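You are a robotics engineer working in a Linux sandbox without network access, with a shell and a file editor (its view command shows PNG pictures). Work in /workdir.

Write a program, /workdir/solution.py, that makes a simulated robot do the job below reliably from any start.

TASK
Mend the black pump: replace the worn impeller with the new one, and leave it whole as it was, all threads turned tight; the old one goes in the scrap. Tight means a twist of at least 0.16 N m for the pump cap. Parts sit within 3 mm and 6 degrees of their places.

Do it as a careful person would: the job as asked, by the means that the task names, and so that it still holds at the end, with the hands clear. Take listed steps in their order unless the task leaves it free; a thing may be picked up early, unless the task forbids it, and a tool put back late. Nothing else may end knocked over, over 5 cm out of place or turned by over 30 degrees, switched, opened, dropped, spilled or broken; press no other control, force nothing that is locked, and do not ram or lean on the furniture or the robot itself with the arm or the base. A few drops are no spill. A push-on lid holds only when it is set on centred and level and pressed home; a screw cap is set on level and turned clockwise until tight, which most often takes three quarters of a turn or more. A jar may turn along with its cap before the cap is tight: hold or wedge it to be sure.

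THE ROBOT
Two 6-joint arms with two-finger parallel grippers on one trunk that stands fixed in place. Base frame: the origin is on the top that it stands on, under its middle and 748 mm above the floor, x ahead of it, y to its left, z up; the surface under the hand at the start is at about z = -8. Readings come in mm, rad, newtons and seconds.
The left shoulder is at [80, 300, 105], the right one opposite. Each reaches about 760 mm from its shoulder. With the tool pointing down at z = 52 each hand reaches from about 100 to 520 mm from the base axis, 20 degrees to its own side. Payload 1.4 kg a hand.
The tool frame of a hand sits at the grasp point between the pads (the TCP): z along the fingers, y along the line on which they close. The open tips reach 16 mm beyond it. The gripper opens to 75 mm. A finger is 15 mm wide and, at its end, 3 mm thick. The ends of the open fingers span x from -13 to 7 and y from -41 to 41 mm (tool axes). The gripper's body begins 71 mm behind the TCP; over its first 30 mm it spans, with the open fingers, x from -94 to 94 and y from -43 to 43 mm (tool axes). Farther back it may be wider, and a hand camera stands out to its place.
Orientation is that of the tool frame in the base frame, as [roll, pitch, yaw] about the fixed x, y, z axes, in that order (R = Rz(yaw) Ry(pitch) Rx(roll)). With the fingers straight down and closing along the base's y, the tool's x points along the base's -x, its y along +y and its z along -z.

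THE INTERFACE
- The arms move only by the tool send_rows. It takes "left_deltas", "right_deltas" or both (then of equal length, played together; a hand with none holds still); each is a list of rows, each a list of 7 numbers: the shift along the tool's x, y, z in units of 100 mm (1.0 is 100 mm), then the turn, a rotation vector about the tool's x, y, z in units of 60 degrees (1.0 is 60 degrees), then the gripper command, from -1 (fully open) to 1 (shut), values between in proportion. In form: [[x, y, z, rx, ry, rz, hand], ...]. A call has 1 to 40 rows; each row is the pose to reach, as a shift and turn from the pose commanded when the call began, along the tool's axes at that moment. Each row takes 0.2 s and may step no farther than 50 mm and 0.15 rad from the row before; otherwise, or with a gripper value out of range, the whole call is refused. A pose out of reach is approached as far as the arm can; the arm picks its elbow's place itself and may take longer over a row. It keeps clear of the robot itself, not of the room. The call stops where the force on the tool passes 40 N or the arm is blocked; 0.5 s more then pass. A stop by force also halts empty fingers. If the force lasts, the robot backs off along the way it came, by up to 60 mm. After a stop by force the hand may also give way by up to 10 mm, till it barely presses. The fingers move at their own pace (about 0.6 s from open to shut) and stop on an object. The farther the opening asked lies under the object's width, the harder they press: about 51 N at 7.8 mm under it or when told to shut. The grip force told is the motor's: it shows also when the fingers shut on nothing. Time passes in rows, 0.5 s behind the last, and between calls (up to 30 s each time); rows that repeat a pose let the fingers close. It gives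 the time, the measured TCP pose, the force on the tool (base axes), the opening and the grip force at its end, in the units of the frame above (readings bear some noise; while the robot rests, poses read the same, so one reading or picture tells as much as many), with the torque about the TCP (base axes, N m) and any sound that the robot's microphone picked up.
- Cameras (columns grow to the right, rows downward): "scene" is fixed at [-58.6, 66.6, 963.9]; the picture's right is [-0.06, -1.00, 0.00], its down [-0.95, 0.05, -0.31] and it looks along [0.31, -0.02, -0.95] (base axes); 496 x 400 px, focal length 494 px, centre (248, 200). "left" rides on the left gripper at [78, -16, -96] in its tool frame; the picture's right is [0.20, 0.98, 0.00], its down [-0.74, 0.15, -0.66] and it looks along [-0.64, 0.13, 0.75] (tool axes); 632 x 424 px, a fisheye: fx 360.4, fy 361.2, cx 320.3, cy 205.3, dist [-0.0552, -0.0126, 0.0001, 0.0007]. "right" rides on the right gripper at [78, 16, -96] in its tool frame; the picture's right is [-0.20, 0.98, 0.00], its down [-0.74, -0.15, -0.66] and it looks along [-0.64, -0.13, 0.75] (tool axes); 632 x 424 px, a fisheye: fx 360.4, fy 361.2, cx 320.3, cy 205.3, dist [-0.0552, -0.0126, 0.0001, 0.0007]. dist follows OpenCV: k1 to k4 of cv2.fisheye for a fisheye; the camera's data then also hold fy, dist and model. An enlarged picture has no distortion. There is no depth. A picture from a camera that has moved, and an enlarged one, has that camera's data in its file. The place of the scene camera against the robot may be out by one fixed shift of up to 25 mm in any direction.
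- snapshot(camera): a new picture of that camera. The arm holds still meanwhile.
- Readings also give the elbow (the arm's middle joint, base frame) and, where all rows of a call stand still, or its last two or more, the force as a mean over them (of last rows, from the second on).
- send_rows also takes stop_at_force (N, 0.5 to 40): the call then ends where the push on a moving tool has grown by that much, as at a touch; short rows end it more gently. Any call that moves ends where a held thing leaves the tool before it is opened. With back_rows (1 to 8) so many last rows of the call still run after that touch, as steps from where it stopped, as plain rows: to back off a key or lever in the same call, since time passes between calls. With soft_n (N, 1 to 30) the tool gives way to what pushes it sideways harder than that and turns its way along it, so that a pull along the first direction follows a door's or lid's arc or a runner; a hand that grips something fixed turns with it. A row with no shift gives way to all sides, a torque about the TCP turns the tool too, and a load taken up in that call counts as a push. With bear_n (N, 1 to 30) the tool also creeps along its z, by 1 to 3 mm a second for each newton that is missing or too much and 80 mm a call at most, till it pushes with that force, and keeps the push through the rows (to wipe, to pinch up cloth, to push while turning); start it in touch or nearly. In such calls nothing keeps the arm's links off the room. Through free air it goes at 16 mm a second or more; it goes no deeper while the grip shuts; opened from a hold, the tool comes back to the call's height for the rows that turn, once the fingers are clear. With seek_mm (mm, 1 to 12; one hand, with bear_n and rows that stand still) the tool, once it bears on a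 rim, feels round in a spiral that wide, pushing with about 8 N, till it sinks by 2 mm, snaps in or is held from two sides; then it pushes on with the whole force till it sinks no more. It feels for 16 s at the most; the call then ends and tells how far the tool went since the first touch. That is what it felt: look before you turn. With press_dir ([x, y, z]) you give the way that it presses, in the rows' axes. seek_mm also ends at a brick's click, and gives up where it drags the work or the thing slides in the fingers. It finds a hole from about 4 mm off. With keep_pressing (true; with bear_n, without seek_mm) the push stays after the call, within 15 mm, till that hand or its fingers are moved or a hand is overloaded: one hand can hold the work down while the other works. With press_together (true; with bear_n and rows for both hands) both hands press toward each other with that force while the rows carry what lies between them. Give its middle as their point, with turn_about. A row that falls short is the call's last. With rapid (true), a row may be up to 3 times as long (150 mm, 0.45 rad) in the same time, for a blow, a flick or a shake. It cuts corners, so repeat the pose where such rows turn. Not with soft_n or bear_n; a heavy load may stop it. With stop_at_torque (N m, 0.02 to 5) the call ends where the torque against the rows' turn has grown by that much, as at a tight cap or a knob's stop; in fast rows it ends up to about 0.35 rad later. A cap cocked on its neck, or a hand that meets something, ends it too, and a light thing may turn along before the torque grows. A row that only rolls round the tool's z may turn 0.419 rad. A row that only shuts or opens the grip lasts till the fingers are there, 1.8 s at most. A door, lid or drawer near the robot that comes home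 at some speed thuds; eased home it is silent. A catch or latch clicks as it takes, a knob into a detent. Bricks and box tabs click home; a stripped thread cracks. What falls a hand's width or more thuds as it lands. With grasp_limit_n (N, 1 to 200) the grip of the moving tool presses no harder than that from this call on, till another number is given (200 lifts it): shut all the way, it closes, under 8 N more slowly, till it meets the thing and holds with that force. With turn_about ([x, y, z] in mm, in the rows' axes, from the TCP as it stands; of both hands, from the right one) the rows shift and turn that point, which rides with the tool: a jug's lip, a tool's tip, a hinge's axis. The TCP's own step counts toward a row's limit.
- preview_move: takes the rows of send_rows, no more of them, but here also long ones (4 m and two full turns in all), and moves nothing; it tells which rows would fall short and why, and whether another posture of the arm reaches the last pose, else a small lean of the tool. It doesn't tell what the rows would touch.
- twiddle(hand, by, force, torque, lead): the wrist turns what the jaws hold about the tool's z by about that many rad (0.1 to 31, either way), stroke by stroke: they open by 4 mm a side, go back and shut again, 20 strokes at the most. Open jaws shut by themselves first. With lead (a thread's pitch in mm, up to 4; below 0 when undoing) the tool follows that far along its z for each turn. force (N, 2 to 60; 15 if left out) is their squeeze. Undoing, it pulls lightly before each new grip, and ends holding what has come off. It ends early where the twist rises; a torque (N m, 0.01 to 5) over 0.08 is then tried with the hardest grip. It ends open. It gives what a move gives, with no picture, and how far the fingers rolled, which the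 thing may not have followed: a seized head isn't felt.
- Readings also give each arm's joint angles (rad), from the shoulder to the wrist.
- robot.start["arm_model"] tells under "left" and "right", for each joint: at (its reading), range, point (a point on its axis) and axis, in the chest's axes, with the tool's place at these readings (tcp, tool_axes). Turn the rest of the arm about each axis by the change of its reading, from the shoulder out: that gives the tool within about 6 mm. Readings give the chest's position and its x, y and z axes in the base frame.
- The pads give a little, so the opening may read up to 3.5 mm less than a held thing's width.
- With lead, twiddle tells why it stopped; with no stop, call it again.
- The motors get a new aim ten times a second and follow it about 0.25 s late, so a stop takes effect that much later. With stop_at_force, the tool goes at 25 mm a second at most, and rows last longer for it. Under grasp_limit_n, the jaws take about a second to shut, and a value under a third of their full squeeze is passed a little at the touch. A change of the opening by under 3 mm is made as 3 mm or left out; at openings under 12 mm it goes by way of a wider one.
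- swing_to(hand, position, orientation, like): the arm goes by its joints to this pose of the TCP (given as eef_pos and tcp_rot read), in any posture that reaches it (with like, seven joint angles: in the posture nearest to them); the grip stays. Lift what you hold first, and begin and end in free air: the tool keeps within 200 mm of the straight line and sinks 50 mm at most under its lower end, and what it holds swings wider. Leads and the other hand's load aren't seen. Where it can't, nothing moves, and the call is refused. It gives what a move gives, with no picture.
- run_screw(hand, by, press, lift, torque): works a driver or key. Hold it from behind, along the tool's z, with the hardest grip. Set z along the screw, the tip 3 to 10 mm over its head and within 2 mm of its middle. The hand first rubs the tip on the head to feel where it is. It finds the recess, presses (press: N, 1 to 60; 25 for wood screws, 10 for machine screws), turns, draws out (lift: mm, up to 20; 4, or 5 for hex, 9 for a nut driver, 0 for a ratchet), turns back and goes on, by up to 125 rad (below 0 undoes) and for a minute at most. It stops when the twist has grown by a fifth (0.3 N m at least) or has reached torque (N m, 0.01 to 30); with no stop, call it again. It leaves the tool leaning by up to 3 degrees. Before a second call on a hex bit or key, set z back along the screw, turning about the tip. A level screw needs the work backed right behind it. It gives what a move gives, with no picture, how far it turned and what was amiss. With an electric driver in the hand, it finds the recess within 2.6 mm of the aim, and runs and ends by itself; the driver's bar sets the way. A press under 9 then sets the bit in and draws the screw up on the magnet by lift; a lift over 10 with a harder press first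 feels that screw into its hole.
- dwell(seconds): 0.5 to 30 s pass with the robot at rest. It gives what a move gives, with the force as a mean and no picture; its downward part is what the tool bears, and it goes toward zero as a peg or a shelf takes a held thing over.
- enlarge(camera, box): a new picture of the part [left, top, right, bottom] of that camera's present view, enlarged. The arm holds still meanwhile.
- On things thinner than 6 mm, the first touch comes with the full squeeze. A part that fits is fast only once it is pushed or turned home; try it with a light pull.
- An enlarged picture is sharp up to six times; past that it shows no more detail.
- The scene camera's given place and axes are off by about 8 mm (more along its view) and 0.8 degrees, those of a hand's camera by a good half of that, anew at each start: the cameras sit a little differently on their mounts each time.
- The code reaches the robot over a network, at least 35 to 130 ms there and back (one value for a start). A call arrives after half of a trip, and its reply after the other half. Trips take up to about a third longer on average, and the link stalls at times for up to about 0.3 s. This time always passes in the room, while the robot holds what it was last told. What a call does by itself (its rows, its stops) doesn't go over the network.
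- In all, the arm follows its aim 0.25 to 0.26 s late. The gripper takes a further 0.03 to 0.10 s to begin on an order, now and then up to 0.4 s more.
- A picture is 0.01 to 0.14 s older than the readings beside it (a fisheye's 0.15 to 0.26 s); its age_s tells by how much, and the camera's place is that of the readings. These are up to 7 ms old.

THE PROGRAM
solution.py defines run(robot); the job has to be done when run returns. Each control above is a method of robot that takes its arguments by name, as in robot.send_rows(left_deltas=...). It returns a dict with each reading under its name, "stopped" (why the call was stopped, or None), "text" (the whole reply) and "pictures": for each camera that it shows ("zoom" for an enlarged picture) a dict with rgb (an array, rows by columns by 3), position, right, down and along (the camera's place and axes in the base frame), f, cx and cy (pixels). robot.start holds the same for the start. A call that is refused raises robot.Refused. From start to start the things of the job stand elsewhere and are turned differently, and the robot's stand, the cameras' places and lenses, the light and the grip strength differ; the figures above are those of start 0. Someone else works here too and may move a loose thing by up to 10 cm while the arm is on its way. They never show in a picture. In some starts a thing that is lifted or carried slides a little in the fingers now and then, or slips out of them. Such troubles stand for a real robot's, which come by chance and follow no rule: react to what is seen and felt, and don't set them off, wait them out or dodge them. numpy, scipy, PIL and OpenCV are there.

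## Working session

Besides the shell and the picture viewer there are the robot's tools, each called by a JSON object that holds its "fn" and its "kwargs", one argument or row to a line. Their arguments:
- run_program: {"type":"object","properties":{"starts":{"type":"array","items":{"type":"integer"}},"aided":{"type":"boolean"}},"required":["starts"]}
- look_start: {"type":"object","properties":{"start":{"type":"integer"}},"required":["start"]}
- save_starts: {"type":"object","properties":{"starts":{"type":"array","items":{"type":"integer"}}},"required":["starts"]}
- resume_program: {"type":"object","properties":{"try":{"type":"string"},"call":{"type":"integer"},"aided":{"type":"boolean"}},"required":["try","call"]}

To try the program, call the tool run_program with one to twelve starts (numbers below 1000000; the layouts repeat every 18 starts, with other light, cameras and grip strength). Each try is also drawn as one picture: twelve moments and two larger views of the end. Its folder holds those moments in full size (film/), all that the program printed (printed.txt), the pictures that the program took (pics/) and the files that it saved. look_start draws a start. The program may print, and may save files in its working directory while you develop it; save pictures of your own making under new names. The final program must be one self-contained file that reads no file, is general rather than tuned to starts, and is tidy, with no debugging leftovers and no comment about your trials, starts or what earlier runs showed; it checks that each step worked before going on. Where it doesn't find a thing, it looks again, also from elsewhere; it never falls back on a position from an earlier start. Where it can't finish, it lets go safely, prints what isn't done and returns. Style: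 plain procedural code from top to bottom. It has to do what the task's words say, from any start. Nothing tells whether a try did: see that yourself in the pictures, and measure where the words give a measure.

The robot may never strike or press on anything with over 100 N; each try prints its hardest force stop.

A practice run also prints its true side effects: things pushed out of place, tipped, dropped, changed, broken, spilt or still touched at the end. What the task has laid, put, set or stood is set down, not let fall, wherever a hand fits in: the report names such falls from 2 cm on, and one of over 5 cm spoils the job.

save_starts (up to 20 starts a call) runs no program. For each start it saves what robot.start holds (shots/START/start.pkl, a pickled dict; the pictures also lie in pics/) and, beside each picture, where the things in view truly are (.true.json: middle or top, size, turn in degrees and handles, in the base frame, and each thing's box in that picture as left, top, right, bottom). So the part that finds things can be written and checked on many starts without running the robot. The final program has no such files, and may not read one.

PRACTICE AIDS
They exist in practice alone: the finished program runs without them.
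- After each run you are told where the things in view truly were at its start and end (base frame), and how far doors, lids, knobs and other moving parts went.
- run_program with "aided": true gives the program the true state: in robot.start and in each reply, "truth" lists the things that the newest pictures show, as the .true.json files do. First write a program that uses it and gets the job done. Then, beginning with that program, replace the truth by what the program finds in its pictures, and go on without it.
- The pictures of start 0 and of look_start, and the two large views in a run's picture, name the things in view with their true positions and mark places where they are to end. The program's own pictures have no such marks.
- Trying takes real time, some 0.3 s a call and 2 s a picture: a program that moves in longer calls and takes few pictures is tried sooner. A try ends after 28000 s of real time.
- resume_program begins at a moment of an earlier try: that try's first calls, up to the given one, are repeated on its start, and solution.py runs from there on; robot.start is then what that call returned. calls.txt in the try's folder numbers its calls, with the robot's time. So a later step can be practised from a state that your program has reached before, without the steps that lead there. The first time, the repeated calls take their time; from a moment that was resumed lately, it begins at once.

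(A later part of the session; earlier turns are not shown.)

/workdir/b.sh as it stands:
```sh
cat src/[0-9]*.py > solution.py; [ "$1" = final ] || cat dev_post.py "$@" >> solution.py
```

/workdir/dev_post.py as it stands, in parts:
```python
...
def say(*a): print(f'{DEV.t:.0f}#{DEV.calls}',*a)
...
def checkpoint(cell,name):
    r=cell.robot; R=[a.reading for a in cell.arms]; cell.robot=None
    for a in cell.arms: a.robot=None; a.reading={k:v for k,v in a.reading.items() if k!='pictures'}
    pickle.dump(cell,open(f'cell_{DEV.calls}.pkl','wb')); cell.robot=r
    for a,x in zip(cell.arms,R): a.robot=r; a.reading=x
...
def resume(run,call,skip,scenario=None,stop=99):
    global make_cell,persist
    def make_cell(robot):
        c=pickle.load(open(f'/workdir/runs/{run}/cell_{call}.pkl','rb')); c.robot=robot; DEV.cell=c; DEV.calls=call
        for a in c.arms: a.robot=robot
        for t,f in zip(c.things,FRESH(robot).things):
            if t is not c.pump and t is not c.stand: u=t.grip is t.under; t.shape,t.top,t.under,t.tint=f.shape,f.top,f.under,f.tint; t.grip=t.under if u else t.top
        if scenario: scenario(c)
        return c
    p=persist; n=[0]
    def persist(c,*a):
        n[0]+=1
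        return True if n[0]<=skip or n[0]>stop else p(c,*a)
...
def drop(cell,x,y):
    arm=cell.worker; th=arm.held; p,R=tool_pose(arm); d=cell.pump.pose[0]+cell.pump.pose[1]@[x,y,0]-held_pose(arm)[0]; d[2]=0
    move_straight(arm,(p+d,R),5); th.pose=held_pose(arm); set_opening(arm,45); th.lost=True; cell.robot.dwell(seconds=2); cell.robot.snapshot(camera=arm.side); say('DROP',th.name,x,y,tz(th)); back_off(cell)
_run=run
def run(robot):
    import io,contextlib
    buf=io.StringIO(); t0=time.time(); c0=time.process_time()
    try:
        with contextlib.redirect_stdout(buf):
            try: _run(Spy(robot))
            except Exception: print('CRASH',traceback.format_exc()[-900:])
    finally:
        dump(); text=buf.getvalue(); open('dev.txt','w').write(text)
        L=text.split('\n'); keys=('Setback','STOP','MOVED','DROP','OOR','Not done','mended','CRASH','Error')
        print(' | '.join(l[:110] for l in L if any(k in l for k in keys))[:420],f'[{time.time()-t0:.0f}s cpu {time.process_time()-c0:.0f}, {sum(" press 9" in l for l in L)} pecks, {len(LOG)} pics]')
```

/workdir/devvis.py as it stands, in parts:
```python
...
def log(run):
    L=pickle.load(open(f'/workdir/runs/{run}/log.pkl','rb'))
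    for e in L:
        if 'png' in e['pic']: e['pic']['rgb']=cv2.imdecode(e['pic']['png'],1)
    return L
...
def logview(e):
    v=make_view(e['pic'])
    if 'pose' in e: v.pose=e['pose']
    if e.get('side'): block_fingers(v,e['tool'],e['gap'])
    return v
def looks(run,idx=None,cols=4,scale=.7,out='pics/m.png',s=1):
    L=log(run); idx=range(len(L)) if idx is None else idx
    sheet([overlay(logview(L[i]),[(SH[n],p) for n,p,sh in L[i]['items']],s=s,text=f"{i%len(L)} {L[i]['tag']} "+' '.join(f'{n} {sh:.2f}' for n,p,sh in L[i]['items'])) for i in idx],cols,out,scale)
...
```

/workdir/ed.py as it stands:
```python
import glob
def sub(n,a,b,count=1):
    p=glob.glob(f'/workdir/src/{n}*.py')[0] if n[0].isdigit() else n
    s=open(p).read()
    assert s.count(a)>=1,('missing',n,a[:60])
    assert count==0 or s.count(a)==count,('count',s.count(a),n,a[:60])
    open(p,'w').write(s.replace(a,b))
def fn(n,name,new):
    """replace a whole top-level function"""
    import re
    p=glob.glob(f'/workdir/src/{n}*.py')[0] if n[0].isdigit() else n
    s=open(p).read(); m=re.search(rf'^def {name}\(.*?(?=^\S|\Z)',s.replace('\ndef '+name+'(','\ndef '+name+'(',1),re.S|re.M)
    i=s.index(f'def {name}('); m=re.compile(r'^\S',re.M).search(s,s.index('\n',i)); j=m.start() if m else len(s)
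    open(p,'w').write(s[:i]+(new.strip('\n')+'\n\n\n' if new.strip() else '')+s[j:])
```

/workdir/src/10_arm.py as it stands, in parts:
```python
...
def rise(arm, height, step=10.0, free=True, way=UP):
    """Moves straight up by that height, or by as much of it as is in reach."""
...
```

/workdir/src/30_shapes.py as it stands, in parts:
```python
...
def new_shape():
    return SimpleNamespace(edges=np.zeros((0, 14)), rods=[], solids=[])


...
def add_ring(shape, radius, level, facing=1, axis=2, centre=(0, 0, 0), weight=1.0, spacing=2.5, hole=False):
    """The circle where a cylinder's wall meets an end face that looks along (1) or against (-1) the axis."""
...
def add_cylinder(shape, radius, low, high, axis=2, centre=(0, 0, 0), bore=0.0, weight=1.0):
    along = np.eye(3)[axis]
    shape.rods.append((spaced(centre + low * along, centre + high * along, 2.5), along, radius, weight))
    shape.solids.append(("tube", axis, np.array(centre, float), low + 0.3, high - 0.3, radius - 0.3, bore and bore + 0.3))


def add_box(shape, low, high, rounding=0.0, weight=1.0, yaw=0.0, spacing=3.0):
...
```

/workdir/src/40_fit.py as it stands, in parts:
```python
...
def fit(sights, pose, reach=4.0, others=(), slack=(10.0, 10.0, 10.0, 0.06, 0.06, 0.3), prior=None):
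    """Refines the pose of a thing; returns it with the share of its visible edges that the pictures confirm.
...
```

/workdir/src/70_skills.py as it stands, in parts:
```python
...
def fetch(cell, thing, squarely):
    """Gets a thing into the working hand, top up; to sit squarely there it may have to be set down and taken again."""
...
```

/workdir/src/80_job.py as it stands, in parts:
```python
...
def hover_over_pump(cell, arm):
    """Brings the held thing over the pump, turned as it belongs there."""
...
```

```bash
cd /workdir && ls runs/046_start71 runs/046_start64 && cat > /tmp/x.py <<'E'
resume('046_start71',185,1,lambda c:drop(c,-20,-42),2)
E
sh b.sh /tmp/x.py && grep -n "" runs/046_start71/dev.txt | sed -n 1,60p | cut -c1-170
```

```text
runs/046_start64:
calls.txt
cell_194.pkl
cell_229.pkl
cell_260.pkl
cell_301.pkl
cell_363.pkl
cell_415.pkl
dev.txt
film
film.png
log.pkl
pics
printed.txt
solution.py

runs/046_start71:
calls.txt
cell_185.pkl
cell_217.pkl
cell_249.pkl
cell_294.pkl
cell_363.pkl
cell_416.pkl
dev.txt
film
film.png
log.pkl
pics
printed.txt
solution.py
1:8#8 fingers 0.76
2:17#16 fingers 0.73
3:43#53 panorama left [205.3 263.3 165. ] 7 to pic 10
4:66#58  confirm pump [ 357.6 -229.3  -12.4] 0.59 pic 11
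5:66#58 found pump [ 357.6 -229.3  -12.4] y-43t1 T[353, -236, 85]y93t0
6:85#73 pump right [ 333.4 -243.7   -2.5] [-0.  -1.   0.6  4.5  3.1  0.8]
7:110#109 panorama right [ 209.9 -297.7  165. ] 7 to pic 21
8:110#109 found leaflet [542.5 -48.7  -4.5] y-40t1 T[559, -36, 123]y-39t0
9:118#113  confirm scra [ 132.3 -115.6   -3.3] 0.72 pic 22
10:118#113 found scrap tray [ 132.3 -115.6   -3.3] y158t4 T[147, -111, 3]y-21t0
11:129#118  confirm new  [ 389.5 -134.2   -5.2] 0.7 pic 23
12:129#118 found new impeller [ 389.5 -134.2   -5.2] y48t1 T[405, -123, 2]y-130t0
13:153#133  off? 0.7
14:157#136 let go cap [ 333.5 -242.6   71.8] T[353, -236, 87]y-73t0
15:181#150  off? 0.7
16:185#153 let go cap [ 333.6 -242.5   73.4] T[353, -236, 88]y109t0
17:208#166  off? 0.6
18:212#169 let go cap [ 334.1 -245.1   74.5] T[353, -236, 90]y-75t0
19:236#182  off? 11.8
20:238#185 hold cap [ 1.7 -0.1 -0.4][ 0.1  0.1 -0.5] T[354, -236, 124]y108t0
21:257#196 let go cap [ 372.7 -412.    -2.1] T[393, -403, 12]y-13t0
22:257#197 take right strainer T[353, -236, 71]y-44t0
23:271#212  at [-1.4 -0.3 24.9
24:276#217 hold stra [ 0.5  0.7 -1. ][-0.3  0.2  0. ] T[354, -236, 102]y-44t0
25:290#227 let go strainer [281.1 -63.9  -0.9] T[297, -60, 0]y-13t0
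26:290#228 take right worn impeller T[353, -236, 47]y-44t0
27:304#244  at [-1.3  0.8 29.5
28:311#249 hold worn [-0.4 -0.1 -0.9][-0.1  0.3  0.1] T[355, -236, 106]y-44t0
29:330#264 let go worn impeller [ 131.  -109.5    2. ] T[147, -107, 6]y16t0
30:333#269 take right new impeller T[405, -123, 2]y-130t0
31:356#289  at [-1.7  0.4 29. 
32:361#294 hold new  [0.1 0.5 1.2][-0.2 -0.1 -0.2] T[405, -124, 31]y-131t0
33:371#300 hold new  [-0.3  0.1 -0.3][ 0.2 -0.1 -0. ] T[353, -237, 105]y135t1
34:398#326  press 9 [ 0.2  0.6 47.8] 9.1 T[353, -236, 53]y135t0
35:406#336  press 22 [ 0.4  0.8 40.8] 22.2 T[353, -236, 47]y135t0
36:410#339 let go new impeller [ 335.  -242.9   39.8] T[353, -236, 47]y135t0
37:411#341 seated [ 0.1  0.2 44.6][-0.2 -0.1 -0.8] 0.76 T[353, -236, 47]y135t0
38:411#342 take right strainer T[297, -60, 0]y-13t0
39:430#358  at [-0.7 -0.2 25.3
40:436#363 hold stra [-0.   0.1  0.9][-0.  -0.1 -0. ] T[298, -58, 31]y-13t1
41:441#368 hold stra [-0.2 -0.  -0.1][0.1 0.1 0. ] T[353, -237, 101]y-45t0
42:456#383  press 9 [-0.5 -0.6 79.2] 9.5 T[351, -237, 81]y-45t2
43:460#389  press 12 [ 1.1  1.5 70.7] 14.0 T[353, -236, 74]y-46t5
44:464#392 let go strainer [ 335.  -243.7   68.7] T[353, -236, 71]y-46t0
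45:465#394 seated [ 0.5  0.4 69.5][-0.2  0.   0.1] 0.76 T[353, -236, 71]y-46t0
46:465#395 take right cap T[393, -403, 12]y-13t0
47:486#416 hold cap [-0.7  0.  -1. ][-0.   0.1 -0.2] T[393, -403, 40]y-13t0
48:493#422 hold cap [-0.1  0.  -0. ][0.1 0.1 0.1] T[351, -233, 114]y-44t1
49:518#450  press 9 [ 0.1  0.3 77.6] 9.1 T[353, -236, 91]y-45t2
50:527#460 let go cap [ 334.4 -243.8   73.1] T[353, -236, 90]y-78t0
51:570#505 let go cap [ 334.5 -244.    72.2] T[353, -236, 88]y98t0
52:614#549 let go cap [ 334.1 -243.7   69.9] T[353, -236, 87]y-81t0
53:657#594 let go cap [ 334.3 -244.6   69. ] T[353, -236, 85]y95t0
54:696#634  tight 0.73 T[353, -236, 84]y-73t0
55:700#637 let go cap [ 334.9 -246.2   67.9] T[353, -236, 84]y-73t0
56:The pump is mended.
```

{"fn": "resume_program", "kwargs": {
  "try": "046_start71",
  "call": 185,
  "aided": true
}}

```text
start 71: the program ran to its end; ended at 322 s after 86 calls; force stops 0; side effects: none; picture: runs/047_start71/film.png
truly, at the start (base frame, mm): new impeller middle [405.0, -123.0, 2.0], turned -130.0 degrees; pump cap middle [353.0, -236.0, 85.0], turned 93.0 degrees; scrap tray top [147.0, -111.0, -6.0], turned -21.0 degrees; leaflet middle [559.0, -36.0, 123.0], turned -39.0 degrees; scrap middle [147.0, -111.0, 3.0], turned -21.0 degrees
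truly, at the end (base frame, mm): new impeller middle [405.0, -123.0, 2.0], turned -130.0 degrees; coin strainer middle [353.0, -236.0, 71.0], turned -44.0 degrees; pump cap middle [391.0, -402.0, 12.0], turned -13.0 degrees; worn impeller middle [353.0, -236.0, 47.0], turned -44.0 degrees; scrap tray top [147.0, -111.0, -6.0], turned -21.0 degrees; scrap middle [147.0, -111.0, 3.0], turned -21.0 degrees; leaflet middle [559.0, -36.0, 123.0], turned -39.0 degrees
241#186 MOVED pump cap [354.0, -236.0, 124.0] [310.0, -252.0, 125.0] 0 | 242#187 MOVED pump cap [310.0, -252.0, 125.0] [136.0, -219.0, 12.0] 0 | 245#189 DROP cap -20 -42 T[136, -219, 12]y3t0 | 303#258 MOVED pump cap [136.0, -218.0, 12.0] [137.0, -218.0, 40.0] 1 | 309#263 MOVED pump cap [137.0, -218.0, 41.0] [224.0, -346.0, 54.0] 0 | 312#264 MOVED pump cap [224.0, -346.0, 54.0] [392.0, -404.0, 49.0] 0 | 314#265 MOVED  [76s cpu 9, 0 pecks, 11 pics]
```

```bash
cd /workdir && python - <<'E'
exec(open('ed.py').read())
sub('dev_post.py',"        if scenario: scenario(c)\n","        DEV.cell=c\n        if scenario: scenario(c)\n")
sub('dev_post.py',"_run=run\n",'''PERSIST=persist
def drops(cell,places):
    th=cell.worker.held
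    for x,y in places:
        drop(cell,x,y); checkpoint(cell,'')
        def again(cell): fetch(cell,th,True); hover_over_pump(cell,cell.worker); rise(cell.worker,12)
        ok=PERSIST(cell,again); say('RECOVERED' if ok else 'Error FAILED')
        if not ok: break
_run=run
''')
sub('dev_post.py',"'CRASH','Error')","'CRASH','Error','RECOV')")
sub('dev_post.py',"[:420]","[:DEV.__dict__.get('width',420)]")
sub('dev_post.py',"    global make_cell,persist\n","    global make_cell,persist\n    DEV.width=1500\n")
E
cat > /tmp/x.py <<'E'
resume('046_start71',185,99,lambda c:drops(c,[(10,-45),(0,-25),(0,55),(-30,-55),(15,5),(40,-30)]),0)
E
sh b.sh /tmp/x.py
```

```text
(no output)
```

{"fn": "resume_program", "kwargs": {
  "try": "046_start71",
  "call": 185,
  "aided": true
}}

```text
start 71: the program ran to its end; ended at 1357 s after 926 calls; force stops 0; side effects: none; picture: runs/048_start71/film.png
truly, at the start (base frame, mm): new impeller middle [405.0, -123.0, 2.0], turned -130.0 degrees; pump cap middle [353.0, -236.0, 85.0], turned 93.0 degrees; scrap tray top [147.0, -111.0, -6.0], turned -21.0 degrees; leaflet middle [559.0, -36.0, 123.0], turned -39.0 degrees; scrap middle [147.0, -111.0, 3.0], turned -21.0 degrees
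truly, at the end (base frame, mm): new impeller middle [387.0, -101.0, 2.0], turned -127.0 degrees; coin strainer middle [354.0, -236.0, 71.0], turned -44.0 degrees; pump cap middle [113.0, -435.0, 12.0], turned -128.0 degrees; scrap tray top [147.0, -111.0, -6.0], turned -21.0 degrees; scrap middle [147.0, -111.0, 3.0], turned -21.0 degrees
242#187 MOVED pump cap [330.0, -275.0, 125.0] [276.0, -467.0, 12.0] 0 | 245#189 DROP cap 10 -45 T[276, -467, 12]y-161t0 | 317#270 RECOVERED | 320#272 MOVED pump cap [337.0, -255.0, 114.0] [124.0, -500.0, 12.0] 0 | 322#274 DROP cap 0 -25 T[124, -500, 12]y154t0 | 395#353 RECOVERED | 399#355 MOVED new impeller [405.0, -123.0, 2.0] [387.0, -101.0, 2.0] 0 | 399#355 MOVED pump cap [392.0, -197.0, 113.0] [443.0, -135.0, 12.0] 148 | 402#357 DROP cap 0 55 T[443, -135, 12]y84t148 | Setback: no clear way for the right arm | 647#540 RECOVERED | 651#542 MOVED pump cap [295.0, -255.0, 113.0] [113.0, -457.0, 24.0] 135 | 654#543 MOVED pump cap [113.0, -457.0, 24.0] [113.0, -435.0, 12.0] 180 | 654#544 DROP cap -30 -55 T[113, -435, 12]y-128t180 | Setback: the fingers have missed the cap | Setback: the cap is not where it was | Setback: the cap is not where it was | 1036#863 OOR .9, -252.9, 360.1] right hand out of reach, approached as far as the arm can: row 7 (row 7: the a | 1037#864 OOR .9, -252.9, 360.1] right hand out of reach, approached as far as the arm can: row 1 (row 1: the a | 1038#865 OOR .9, -252.9, 360.1] right hand out of reach, approached as far as the arm can: row 1 (row 1: the a | 1038#866 OOR .9, -252.9, 360.1] right hand out of reach, approached as far as the arm can: row 1 (row 1: the a | 1039#867 OOR .9, -252.9, 360.1] right hand out of reach, approached as far as the arm can: row 1 (row 1: the a | 1040#868 OOR .9, -252.9, 360.1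] right hand out of reach, approached as far  [1713s cpu 876, 0 pecks, 147 pics]
```

```bash
cd /workdir && grep -v OOR runs/048_start71/dev.txt | cut -c1-260; grep -c OOR runs/048_start71/dev.txt
```

```text
242#187 MOVED pump cap [330.0, -275.0, 125.0] [276.0, -467.0, 12.0] 0
245#189 DROP cap 10 -45 T[276, -467, 12]y-161t0
245#189 BACK OFF pic -1
248#193 preview right hand would fall short: row 1 (row 1: joint 6 at its end (1 is at the shoulder); short by 51.0 mm and 2.67 rad; another posture of the arm reaches the last pose)
268#224 panorama right [ 249.9 -287.4  157.5] 6 to pic 5
276#228  confirm cap [ 249.4 -472.9   -5.4] 0.73 pic 6
276#228 found cap [ 249.4 -472.9   -5.4] y17t0 T[276, -467, 12]y-161t0
276#229 take right cap T[276, -467, 12]y-161t0
298#251 hold cap [1.9 0.3 0.2][ 0.2 -0.2 -0.6] T[276, -467, 41]y-162t0
305#257 hold cap [-0.  -0.3 -0.4][0.1 0.3 0.1] T[353, -234, 111]y136t0
317#270 RECOVERED
320#272 MOVED pump cap [337.0, -255.0, 114.0] [124.0, -500.0, 12.0] 0
322#274 DROP cap 0 -25 T[124, -500, 12]y154t0
322#274 BACK OFF pic 13
345#312 panorama right [ 258.1 -271.8  157.5] 7 to pic 20
356#317  confirm cap [  96.5 -501.7   -5.6] 0.77 pic 21
356#317 found cap [  96.5 -501.7   -5.6] y152t0 T[124, -500, 12]y154t0
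356#318 take right cap T[124, -500, 12]y154t0
380#340 hold cap [-0.8 -0.6 -0.7][-0.7  0.4 -0.5] T[125, -500, 42]y154t1
388#346 hold cap [-0.4  0.2  0. ][ 0.1 -0.2  0.3] T[354, -234, 115]y136t1
395#353 RECOVERED
399#355 MOVED new impeller [405.0, -123.0, 2.0] [387.0, -101.0, 2.0] 0
399#355 MOVED pump cap [392.0, -197.0, 113.0] [443.0, -135.0, 12.0] 148
402#357 DROP cap 0 55 T[443, -135, 12]y84t148
402#357 BACK OFF pic 27
424#395 panorama right [ 316.3 -221.5  157.5] 7 to pic 34
434#399  confirm cap [ 429.4 -146.8   10.5] 0.3 pic 35
438#403  confirm cap [ 436.1 -148.4   -8.8] 0.23 pic 36
442#407  confirm cap [ 407.3 -136.9   -9.3] 0.24 pic 37
448#411  confirm cap [ -5.8 -27.2  -2.2] 0.21 pic 38
458#415  confirm cap [ 375.1 -215.1  108.7] 0.4 pic 39
460#419  confirm cap [ 385.3 -180.5   68. ] 0.29 pic 40
464#423  confirm cap [ 360.4 -218.4  107.9] 0.4 pic 41
468#427  confirm cap [ 339.6 -195.5  111.7] 0.41 pic 42
502#431  confirm cap [ 437.7 -147.6   37.7] 0.6 pic 43
502#431 found cap [ 437.7 -147.6   37.7] y-100t148 T[443, -135, 12]y84t148
502#432 take right cap T[443, -135, 12]y84t148
529#455 hold cap [ 0.   0.2 -1.5][-1.1 -2.6 11.2] T[445, -134, 44]y81t147
Setback: no clear way for the right arm
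529#456 BACK OFF pic 46
546#464 take left cap T[264, 30, 269]y176t92
573#484 let go cap [248.9   0.2 282.4] T[263, 30, 271]y175t92
582#489 hold cap [-0.8 -0.2  0.8][-0.3  0.1  1. ] T[263, 30, 271]y175t92
600#501 let go cap [220.2  -5.1  -6.4] T[220, -6, 12]y-67t0
606#505 take right cap T[220, -6, 12]y-67t0
629#526 hold cap [ 0.3  0.4 -0.2][ 0.4 -0.3 -0.9] T[221, -4, 42]y-67t0
640#533 hold cap [-0.6 -0.1 -0.7][0.2 0.3 0.3] T[352, -236, 116]y136t1
647#540 RECOVERED
651#542 MOVED pump cap [295.0, -255.0, 113.0] [113.0, -457.0, 24.0] 135
654#543 MOVED pump cap [113.0, -457.0, 24.0] [113.0, -435.0, 12.0] 180
654#544 DROP cap -30 -55 T[113, -435, 12]y-128t180
654#544 BACK OFF pic 55
676#582 panorama right [ 215.3 -272.7  157.5] 7 to pic 62
689#587  confirm cap [  88.4 -436.6   13.6] 0.63 pic 63
689#587 found cap [  88.4 -436.6   13.6] y16t1 T[113, -435, 12]y-128t180
689#588 take right cap T[113, -435, 12]y-128t180
Setback: the fingers have missed the cap
716#608 BACK OFF pic 65
747#648 panorama right [  92.8 -446.3  157.5] 7 to pic 72
762#653  confirm cap [  92.3 -445.1   -6.3] 0.47 pic 73
765#657  confirm cap [  93.1 -443.7   -6.2] 0.47 pic 74
769#661  confirm cap [-206.  -646.1    8.3] 0.32 pic 75
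773#665  confirm cap [-230.  -642.2    7.8] 0.34 pic 76
806#669  confirm cap [  91.5 -432.6   37. ] 0.67 pic 77
806#669 found cap [  91.5 -432.6   37. ] y4t152 T[113, -435, 12]y-128t180
806#670 preview right hand would fall short: row 1 (row 1: the arm would meet the robot's body; short by 44.0 mm and 0.209 rad; no clear posture reaches the last pose from here; it does with the tool turned by [0.367, 0.332, -0.175] rad about the base axes)
806#675 take right cap T[113, -435, 12]y-128t180
808#677 preview right hand would fall short: row 1 (row 1: the arm would meet the robot's body; short by 44.0 mm and 0.209 rad; no clear posture reaches the last pose from here; it does with the tool turned by [0.367, 0.332, -0.175] rad about the base axes)
Setback: the cap is not where it was
821#693 BACK OFF pic 79
852#733 panorama right [  95.9 -445.5  157.5] 7 to pic 86
866#738  confirm cap [  91.9 -445.2   -6.4] 0.47 pic 87
870#742  confirm cap [  94.1 -443.3   -7.3] 0.48 pic 88
874#746  confirm cap [-229.2 -641.6    6.5] 0.34 pic 89
877#750  confirm cap [-203.7 -643.     8.8] 0.32 pic 90
910#754  confirm cap [  90.9 -436.8   28.5] 0.61 pic 91
910#754 found cap [  90.9 -436.8   28.5] y-25t151 T[113, -435, 12]y-128t180
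910#755 preview right hand would fall short: row 1 (row 1: the arm would meet the robot's body; short by 63.0 mm and 0.244 rad; no clear posture reaches the last pose from here; it does with the tool turned by [0.436, -0.192, 0.209] rad about the base axes)
910#758 take right cap T[113, -435, 12]y-128t180
912#760 preview right hand would fall short: row 1 (row 1: the arm would meet the robot's body; short by 63.0 mm and 0.244 rad; no clear posture reaches the last pose from here; it does with the tool turned by [0.436, -0.192, 0.209] rad about the base axes)
Setback: the cap is not where it was
917#767 BACK OFF pic 92
951#807 panorama right [  93.1 -446.2  157.5] 7 to pic 99
963#811  confirm cap [  93.8 -444.8   -6.3] 0.46 pic 100
970#815  confirm cap [  85.1 -442.5   -7.2] 0.48 pic 101
973#819  confirm cap [-201.9 -647.6    8.8] 0.31 pic 102
977#823  confirm cap [-227.7 -642.     6.7] 0.34 pic 103
1010#827  confirm cap [  90.6 -436.5   38.5] 0.81 pic 104
1010#827 found cap [  90.6 -436.5   38.5] y-129t179 T[113, -435, 12]y-128t180
1010#828 preview right hand would fall short: row 1 (row 1: the arm would meet the robot's body; short by 27.0 mm and 0.157 rad; no clear posture reaches the last pose from here; it does with the tool turned by [0.0, 0.262, -0.017] rad about the base axes)
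1010#830 take right cap T[113, -435, 12]y-128t180
1012#832 preview right hand would fall short: row 1 (row 1: the arm would meet the robot's body; short by 27.0 mm and 0.157 rad; no clear posture reaches the last pose from here; it does with the tool turned by [0.0, 0.262, -0.017] rad about the base axes)
1014#839 preview right hand would fall short: row 1 (row 1: the arm would meet the robot's body; short by 15.0 mm and 0.14 rad; no clear posture reaches the last pose from here; it does with the tool turned by [0.0, 0.262, -0.017] rad about the base axes)
Setback: the fingers have missed the cap
1043#871 BACK OFF pic 106
1072#910 panorama right [  93.5 -446.1  157.5] 7 to pic 113
1087#915  confirm cap [  88.9 -444.7   -6.2] 0.47 pic 114
1091#919  confirm cap [  91.5 -437.8    5.8] 0.41 pic 115
1095#923  confirm cap [-205.  -645.     8.9] 0.31 pic 116
1098#927  confirm cap [-231.4 -643.1    5.4] 0.32 pic 117
1131#931  confirm cap [  92.8 -433.2   38.8] 0.64 pic 118
1131#931 found cap [  92.8 -433.2   38.8] y-20t155 T[113, -435, 12]y-128t180
1131#932 preview right hand would fall short: row 1 (row 1: the arm would meet the robot's body; short by 42.0 mm and 0.244 rad; no clear posture reaches the last pose from here; it does with the tool turned by [0.262, 0.401, -0.227] rad about the base axes)
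1131#938 take right cap T[113, -435, 12]y-128t180
1134#940 preview right hand would fall short: row 1 (row 1: the arm would meet the robot's body; short by 42.0 mm and 0.244 rad; no clear posture reaches the last pose from here; it does with the tool turned by [0.262, 0.401, -0.227] rad about the base axes)
1140#950 preview right hand would fall short: row 1 (row 1: the arm would meet the robot's body; short by 65.0 mm and 1.012 rad; no clear posture reaches the last pose from here)
Setback: the cap is not where it was
1153#966 BACK OFF pic 120
1184#1005 panorama right [  93.4 -446.1  157.5] 7 to pic 127
1197#1009  confirm cap [  90.9 -439.9    5.6] 0.41 pic 128
1201#1013  confirm cap [  87.8 -444.9   -6.7] 0.49 pic 129
1210#1018  confirm cap [ 123.6 -232.2  -13.3] 0.21 pic 130
1217#1023  confirm cap [-238.1 -646.6    1.4] 0.32 pic 131
1250#1027  confirm cap [  89.2 -438.1   26.9] 0.6 pic 132
1250#1027 found cap [  89.2 -438.1   26.9] y26t151 T[113, -435, 12]y-128t180
1250#1028 preview right hand would fall short: row 1 (row 1: the arm would meet the robot's body; short by 64.0 mm and 0.314 rad; no clear posture reaches the last pose from here; it does with the tool turned by [0.035, -0.209, 0.14] rad about the base axes)
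1250#1030 take right cap T[113, -435, 12]y-128t180
1252#1032 preview right hand would fall short: row 1 (row 1: the arm would meet the robot's body; short by 64.0 mm and 0.314 rad; no clear posture reaches the last pose from here; it does with the tool turned by [0.035, -0.209, 0.14] rad about the base axes)
Setback: the cap is not where it was
1256#1038 BACK OFF pic 133
1289#1077 panorama right [  91.1 -446.6  157.5] 7 to pic 140
1305#1082  confirm cap [  91.4 -445.3   -6.4] 0.47 pic 141
1309#1086  confirm cap [  90.9 -438.3    5.5] 0.4 pic 142
1313#1090  confirm cap [-235.  -644.3    6.5] 0.32 pic 143
1317#1094  confirm cap [-207.6 -644.6    9.5] 0.32 pic 144
1349#1098  confirm cap [  90.4 -434.1   37.2] 0.66 pic 145
1349#1098 found cap [  90.4 -434.1   37.2] y6t153 T[113, -435, 12]y-128t180
1349#1099 preview right hand would fall short: row 1 (row 1: the arm would meet the robot's body; short by 63.0 mm and 0.244 rad; no clear posture reaches the last pose from here; it does with the tool turned by [0.506, 0.035, 0.122] rad about the base axes)
1349#1102 take right cap T[113, -435, 12]y-128t180
1352#1104 preview right hand would fall short: row 1 (row 1: the arm would meet the robot's body; short by 63.0 mm and 0.244 rad; no clear posture reaches the last pose from here; it does with the tool turned by [0.506, 0.035, 0.122] rad about the base axes)
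Setback: the cap is not where it was
1356#1111 Error FAILED
The pump is mended.
15
```

View /workdir/runs/048_start71/film.png

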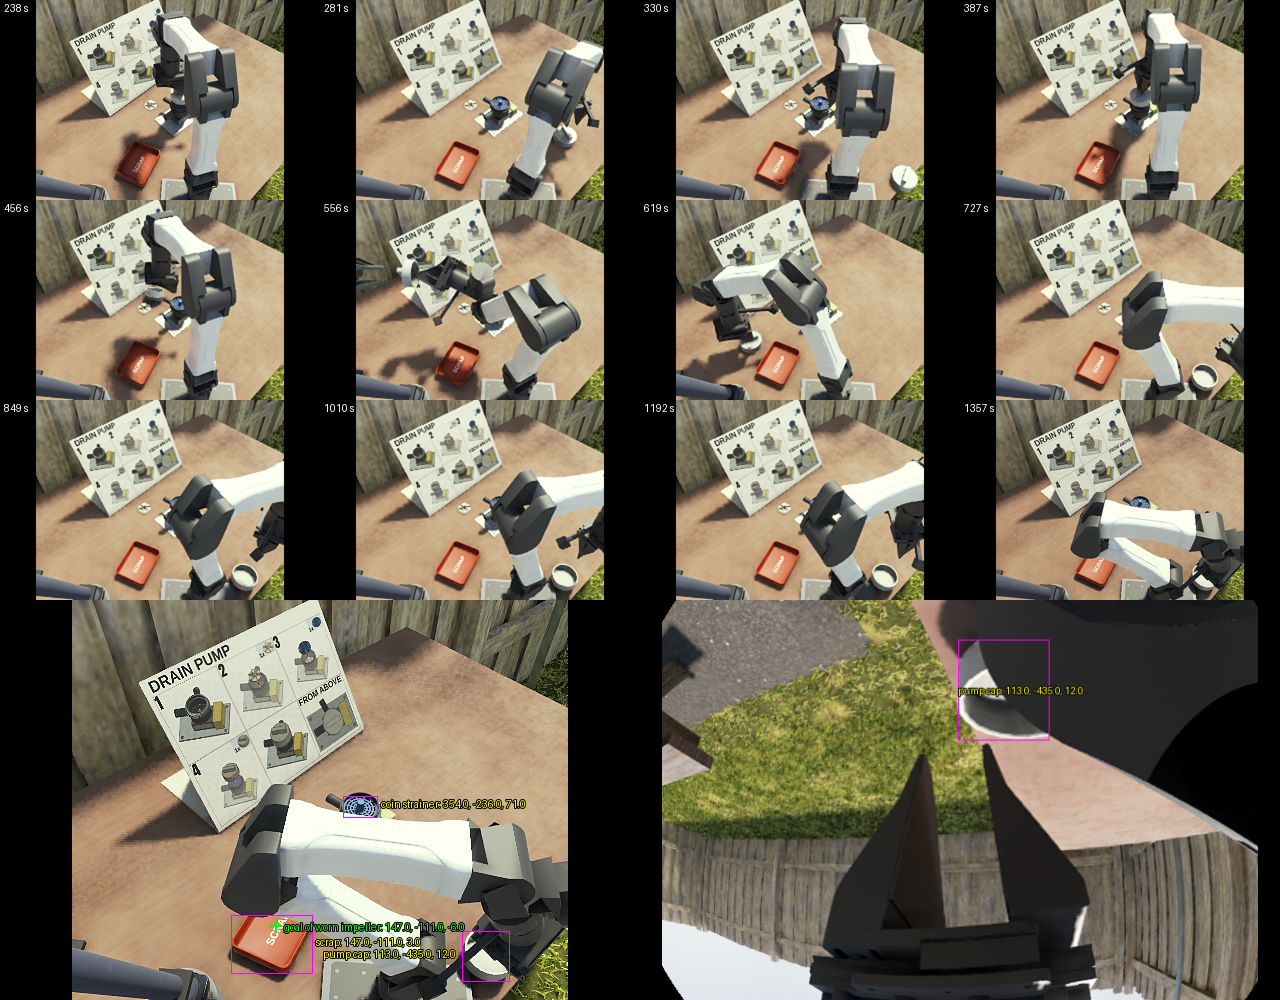

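```bash
cd /workdir && cat devvis.py | head -90; python - <<'E'
exec(open('devvis.py').read())
looks('048_start71',[43,44,45,46,63,64,77,104,105,106,78,79],4,0.5)
E
```

```text
import pickle,glob,json,sys,time
from PIL import Image
def src(*names):
    for n in names: exec(compile(open(glob.glob(f'/workdir/src/{n}*.py')[0]).read(),glob.glob(f'/workdir/src/{n}*.py')[0],'exec'),globals())
src('00','10','20','30','40','45')
np.set_printoptions(precision=2,suppress=True,linewidth=200)
def overlay(view,items,s=1,gamma=0.7,text=''):
    im=((view.rgb/255.)**gamma*255).astype('u1')
    im[view.blocked>0]=(im[view.blocked>0]*0.7+np.array([0,0,60])).astype('u1')
    if s!=1: im=cv2.resize(im,None,fx=s,fy=s,interpolation=cv2.INTER_CUBIC)
    for k,(shape,pose,*o) in enumerate(items):
        P,T,W=seen_edges(view,shape,pose,o[0] if o else ())
        a=project(view,P-T*0.45); b=project(view,P+T*0.45)
        for u,v in zip(a,b): cv2.line(im,tuple(np.round(((u+.5)*s-.5)*16).astype(int)),tuple(np.round(((v+.5)*s-.5)*16).astype(int)),[(0,255,0),(255,0,255),(255,255,0),(0,255,255)][k%4],1,cv2.LINE_AA,4)
    if text: cv2.putText(im,text,(3,14),0,0.5,(0,0,0),3); cv2.putText(im,text,(3,14),0,0.5,(255,255,0),1)
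    return im
def sheet(ims,cols=3,out='pics/m.png',scale=1):
    if scale!=1: ims=[cv2.resize(i,None,fx=scale,fy=scale,interpolation=cv2.INTER_AREA) for i in ims]
    h=max(i.shape[0] for i in ims); w=max(i.shape[1] for i in ims)
    W=np.zeros((h*((len(ims)+cols-1)//cols),w*cols,3),'u1')
    for k,i in enumerate(ims): W[h*(k//cols):h*(k//cols)+i.shape[0],w*(k%cols):w*(k%cols)+i.shape[1]]=i
    Image.fromarray(W).save(out)
def load(path):
    p=json.load(open(path.replace('.png','.json'))); p={k:(np.array(v) if isinstance(v,list) else v) for k,v in p.items()}
    p['rgb']=np.array(Image.open(path).convert('RGB')); return p
def log(run):
    L=pickle.load(open(f'/workdir/runs/{run}/log.pkl','rb'))
    for e in L:
        if 'png' in e['pic']: e['pic']['rgb']=cv2.imdecode(e['pic']['png'],1)
    return L
def tr(things,name):
    for t in things or []:
        if t['name']==name: return t
def bundle(make,D,free,obs,rounds=(3,2,1.2,0.7,0.5,0.4,0.3),sig=3.0,verbose=True):
    """obs: list of dict(view,pose,args,slack,prior,others); refines D and the poses"""
    D=dict(D)
    for wmm in rounds:
        H=np.eye(len(free))/sig**2; g=np.zeros(len(free)); shares=[]
        cache={}
        for o in obs:
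            key=o.get('args',())
            if key not in cache:
                base=make(D,*key); alts=[]
                for k in free:
                    for eps in (0.01,-0.01):
                        s=make({**D,k:D[k]+eps},*key)
                        if len(s.edges)==len(base.edges) and [len(r[0]) for r in s.rods]==[len(r[0]) for r in base.rods]: break
                    s.solids=[]; alts.append((s,eps))
                cache[key]=base,alts
            base,alts=cache[key]; v=o['view']
            o['pose'],sh=fit([(v,base)],o['pose'],reach=max(wmm*1.5,1),slack=o['slack'],prior=o.get('prior'),others=o.get('others',())); shares.append(sh); o['share']=sh
            pose=o['pose']; eye=(v.pose[0]-pose[0])@pose[1]
            P0,T,W=outline(base,eye); P=P0@pose[1].T+pose[0]; T=T@pose[1].T
            keep=(W>0)&in_sight(v,project(v,P))
            for other,(origin,axes) in o.get('others',()): keep&=~hidden(other.solids,(P-origin)@axes,(v.pose[0]-origin)@axes)
            P,T,W=P[keep],T[keep],W[keep]
            if len(P)<12: continue
            px,n=pixels_and_normals(v,P,T); width=max(0.8,wmm*pixels_per_mm(v,pose[0]))
            off,st=edge_candidates(v,px,n,int(2.5*width+2))
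            sl=np.stack([((project(v,P+0.1*e)-px)*n).sum(1)*10 for e in np.eye(3)],1)
            Jp=np.hstack([sl,np.cross(P-pose[0],sl)])
            Jd=np.stack([np.clip((((outline(s,eye)[0]-P0)[keep]@pose[1].T)*sl).sum(1)/eps,-20,20) for s,eps in alts],1)
            lk=st*np.exp(-0.5*(off/width)**2); tot=lk.sum(1); tg=(lk*off).sum(1)/(tot+1e-9); w=W*tot/(tot+0.15)/width**2/9
            pr=o.get('prior') or pose; K=1/np.array(o['slack'])**2
            A=Jp.T@(Jp*w[:,None])+np.diag(K); B=Jp.T@(Jd*w[:,None]); a=Jp.T@(w*tg)-K*np.r_[pose[0]-pr[0],turn_vector(pose[1]@pr[1].T)]
            H+=Jd.T@(Jd*w[:,None])-B.T@np.linalg.solve(A,B); g+=Jd.T@(w*tg)-B.T@np.linalg.solve(A,a)
        st=np.clip(1.4*np.linalg.solve(H,g),-2*wmm,2*wmm)
        for k,x in zip(free,st): D[k]+=x
        if verbose: print(wmm,'share %.3f'%np.mean(shares),'step %.2f'%np.abs(st).max())
    sd=np.sqrt(np.diag(np.linalg.inv(H)))
    print(' '.join(f'{k}={D[k]:.2f}({s:.2f})' for k,s in zip(free,sd)))
    return D
def calib(L):
    """per side correction (tool frame): camera_true = tool * corr * tool^-1 * camera_given"""
    C={}
    for side in ('left','right'):
        F=[e for e in L if e['tag']=='fing' and e['side']==side and e['gap']>35 and e['pic']['rgb'].shape[0]==632][:2]
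        if not F: continue
        tool=F[0]['tool']; S=[(make_view(e['pic']),finger_shape(e['gap'])) for e in F]
        p,sh=locate_fingers(S,tool); C[side]=compose(inverse(p),tool); C[side+'_share']=sh; C[side+'_S']=(S,p)
    return C
def handview(e,C):
    v=make_view(e['pic']); v.pose=compose(compose(e['tool'],C[e['side']]),compose(inverse(e['tool']),v.pose)); block_fingers(v,e['tool'],e['gap']); return v
def truths(st):
    T={}
    for f in glob.glob(f'/workdir/shots/{st}/pics/*.true.json'):
        for t in json.load(open(f))['things']: T[t['name']]=t
    return list(T.values())
src('50')
SH=dict(capped=pump_shape(CAP_SEAT),pump=pump_shape(None),imp=impeller_shape(),cap=cap_shape(),strainer=strainer_shape(),tray=tray_shape(),leaflet=leaflet_shape())
```

View /workdir/pics/m.png

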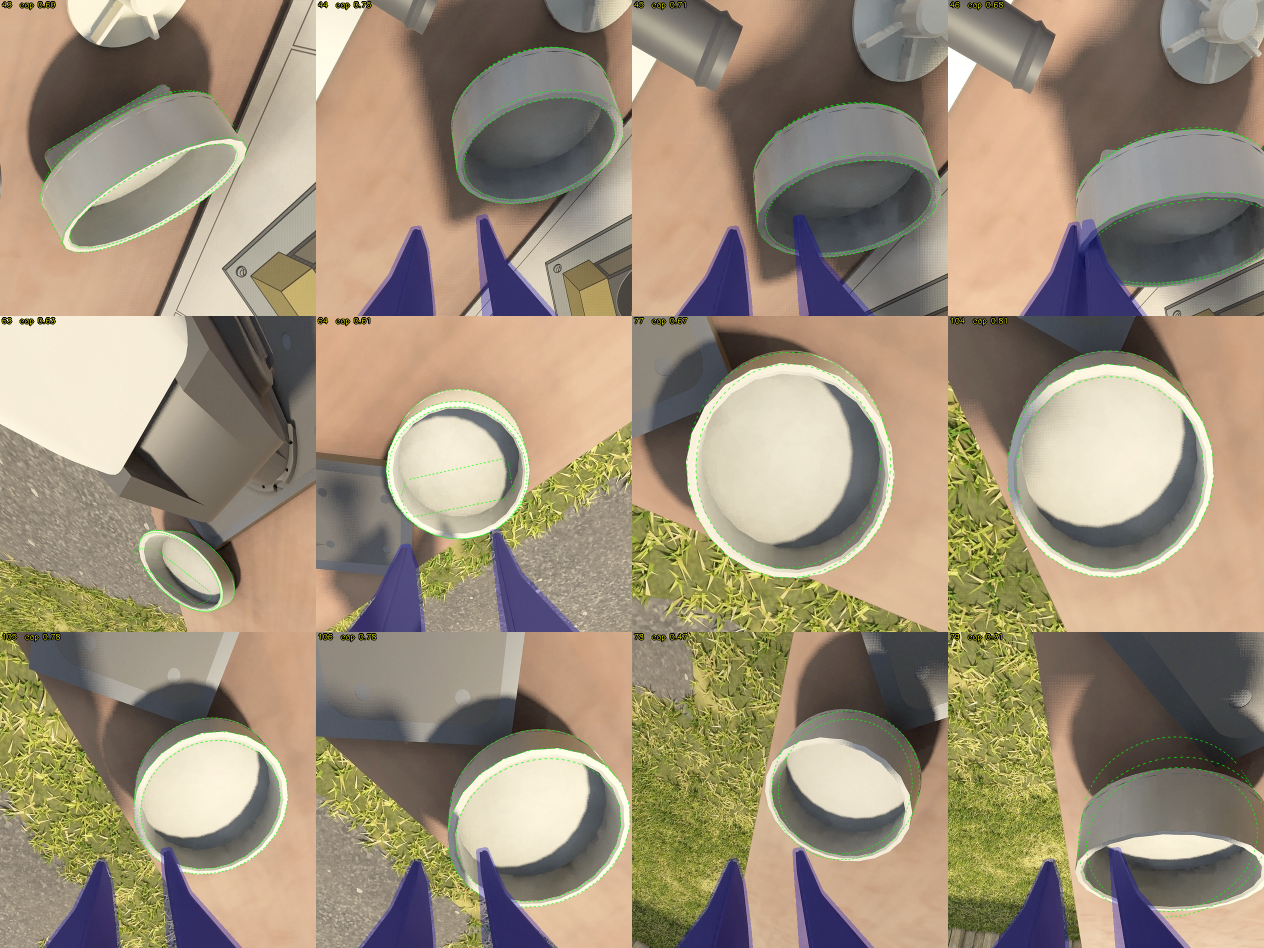

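```bash
cd /workdir && sed -n 90,140p devvis.py; python - <<'E'
exec(open('devvis.py').read())
L=log('048_start71')
print([round(L[i]['gap'],1) for i in (45,46,47,48,49)])
for depth in (16,17,18,19,20,21,22):
  for r in (33.3,33.9):
    shape = new_shape()
    add_cylinder(shape, 37.2, 0, 22.3,bore=r)
    shape.solids.append(("tube", 2, np.zeros(3), depth+0.3, 22.5, 35, 0))
    add_ring(shape, 37.2, 0, facing=-1)
    add_ring(shape, r, 0, facing=-1, hole=True)
    add_ring(shape, r, depth, facing=-1, hole=True)
    add_ring(shape, 37.2, 22.3)
    add_ring(shape, 35.6, 24.6, weight=0.3)
    add_box(shape, (-26.9, -6.4, 22.5), (26.9, 6.4, 42.3), rounding=2.1, spacing=2.1)
    s=[fit([(logview(L[i]),shape)],L[i]['items'][-1][1],1.5)[1] for i in (43,44,45,46,104,105,106)]
    print(depth,r,np.array(s),round(np.mean(s),3))
E
```

```text
SH=dict(capped=pump_shape(CAP_SEAT),pump=pump_shape(None),imp=impeller_shape(),cap=cap_shape(),strainer=strainer_shape(),tray=tray_shape(),leaflet=leaflet_shape())
SH.update({'new impeller':SH['imp'],'worn impeller':SH['imp'],'scrap tray':SH['tray']})
def logview(e):
    v=make_view(e['pic'])
    if 'pose' in e: v.pose=e['pose']
    if e.get('side'): block_fingers(v,e['tool'],e['gap'])
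    return v
def looks(run,idx=None,cols=4,scale=.7,out='pics/m.png',s=1):
    L=log(run); idx=range(len(L)) if idx is None else idx
    sheet([overlay(logview(L[i]),[(SH[n],p) for n,p,sh in L[i]['items']],s=s,text=f"{i%len(L)} {L[i]['tag']} "+' '.join(f'{n} {sh:.2f}' for n,p,sh in L[i]['items'])) for i in idx],cols,out,scale)
def surveys():
    for f in sorted(glob.glob('/workdir/runs/03[56]*/truth.pkl'),key=lambda f:int(f.split('start')[1][:2])):
        T=pickle.load(open(f,'rb')); T=T if isinstance(T,list) else list(T.values())
        yield int(f.split('start')[1][:2]),log(f.split('/')[-2]),{t['name']:t for t in T}
def topdown(v,z,mm=3,X=(-150,750),Y=(-650,650)):
    g=np.stack(np.meshgrid(np.arange(X[1],X[0],-mm),np.arange(Y[1],Y[0],-mm),[z],indexing='ij'),-1)[:,:,0].astype(float)
    return sample(v.rgb,project(v,g)).astype('u1')
[24.1, 3.1, 33.9, 33.9, 12.0]
16 33.3 [0.55 0.62 0.61 0.61 0.62 0.62 0.65] 0.61
16 33.9 [0.54 0.64 0.62 0.65 0.71 0.63 0.66] 0.634
17 33.3 [0.55 0.62 0.61 0.61 0.65 0.63 0.64] 0.617
17 33.9 [0.55 0.64 0.62 0.65 0.71 0.63 0.66] 0.635
18 33.3 [0.55 0.63 0.61 0.62 0.68 0.65 0.65] 0.627
18 33.9 [0.55 0.64 0.62 0.65 0.72 0.64 0.66] 0.64
19 33.3 [0.54 0.63 0.58 0.62 0.69 0.68 0.69] 0.635
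19 33.9 [0.55 0.64 0.62 0.65 0.76 0.66 0.68] 0.651
20 33.3 [0.57 0.66 0.64 0.68 0.66 0.66 0.67] 0.649
20 33.9 [0.59 0.66 0.67 0.72 0.78 0.7  0.72] 0.692
21 33.3 [0.57 0.65 0.63 0.56 0.64 0.61 0.65] 0.617
21 33.9 [0.59 0.69 0.66 0.65 0.76 0.68 0.7 ] 0.676
22 33.3 [0.56 0.63 0.61 0.57 0.6  0.57 0.62] 0.596
22 33.9 [0.55 0.65 0.62 0.63 0.72 0.65 0.67] 0.641
```

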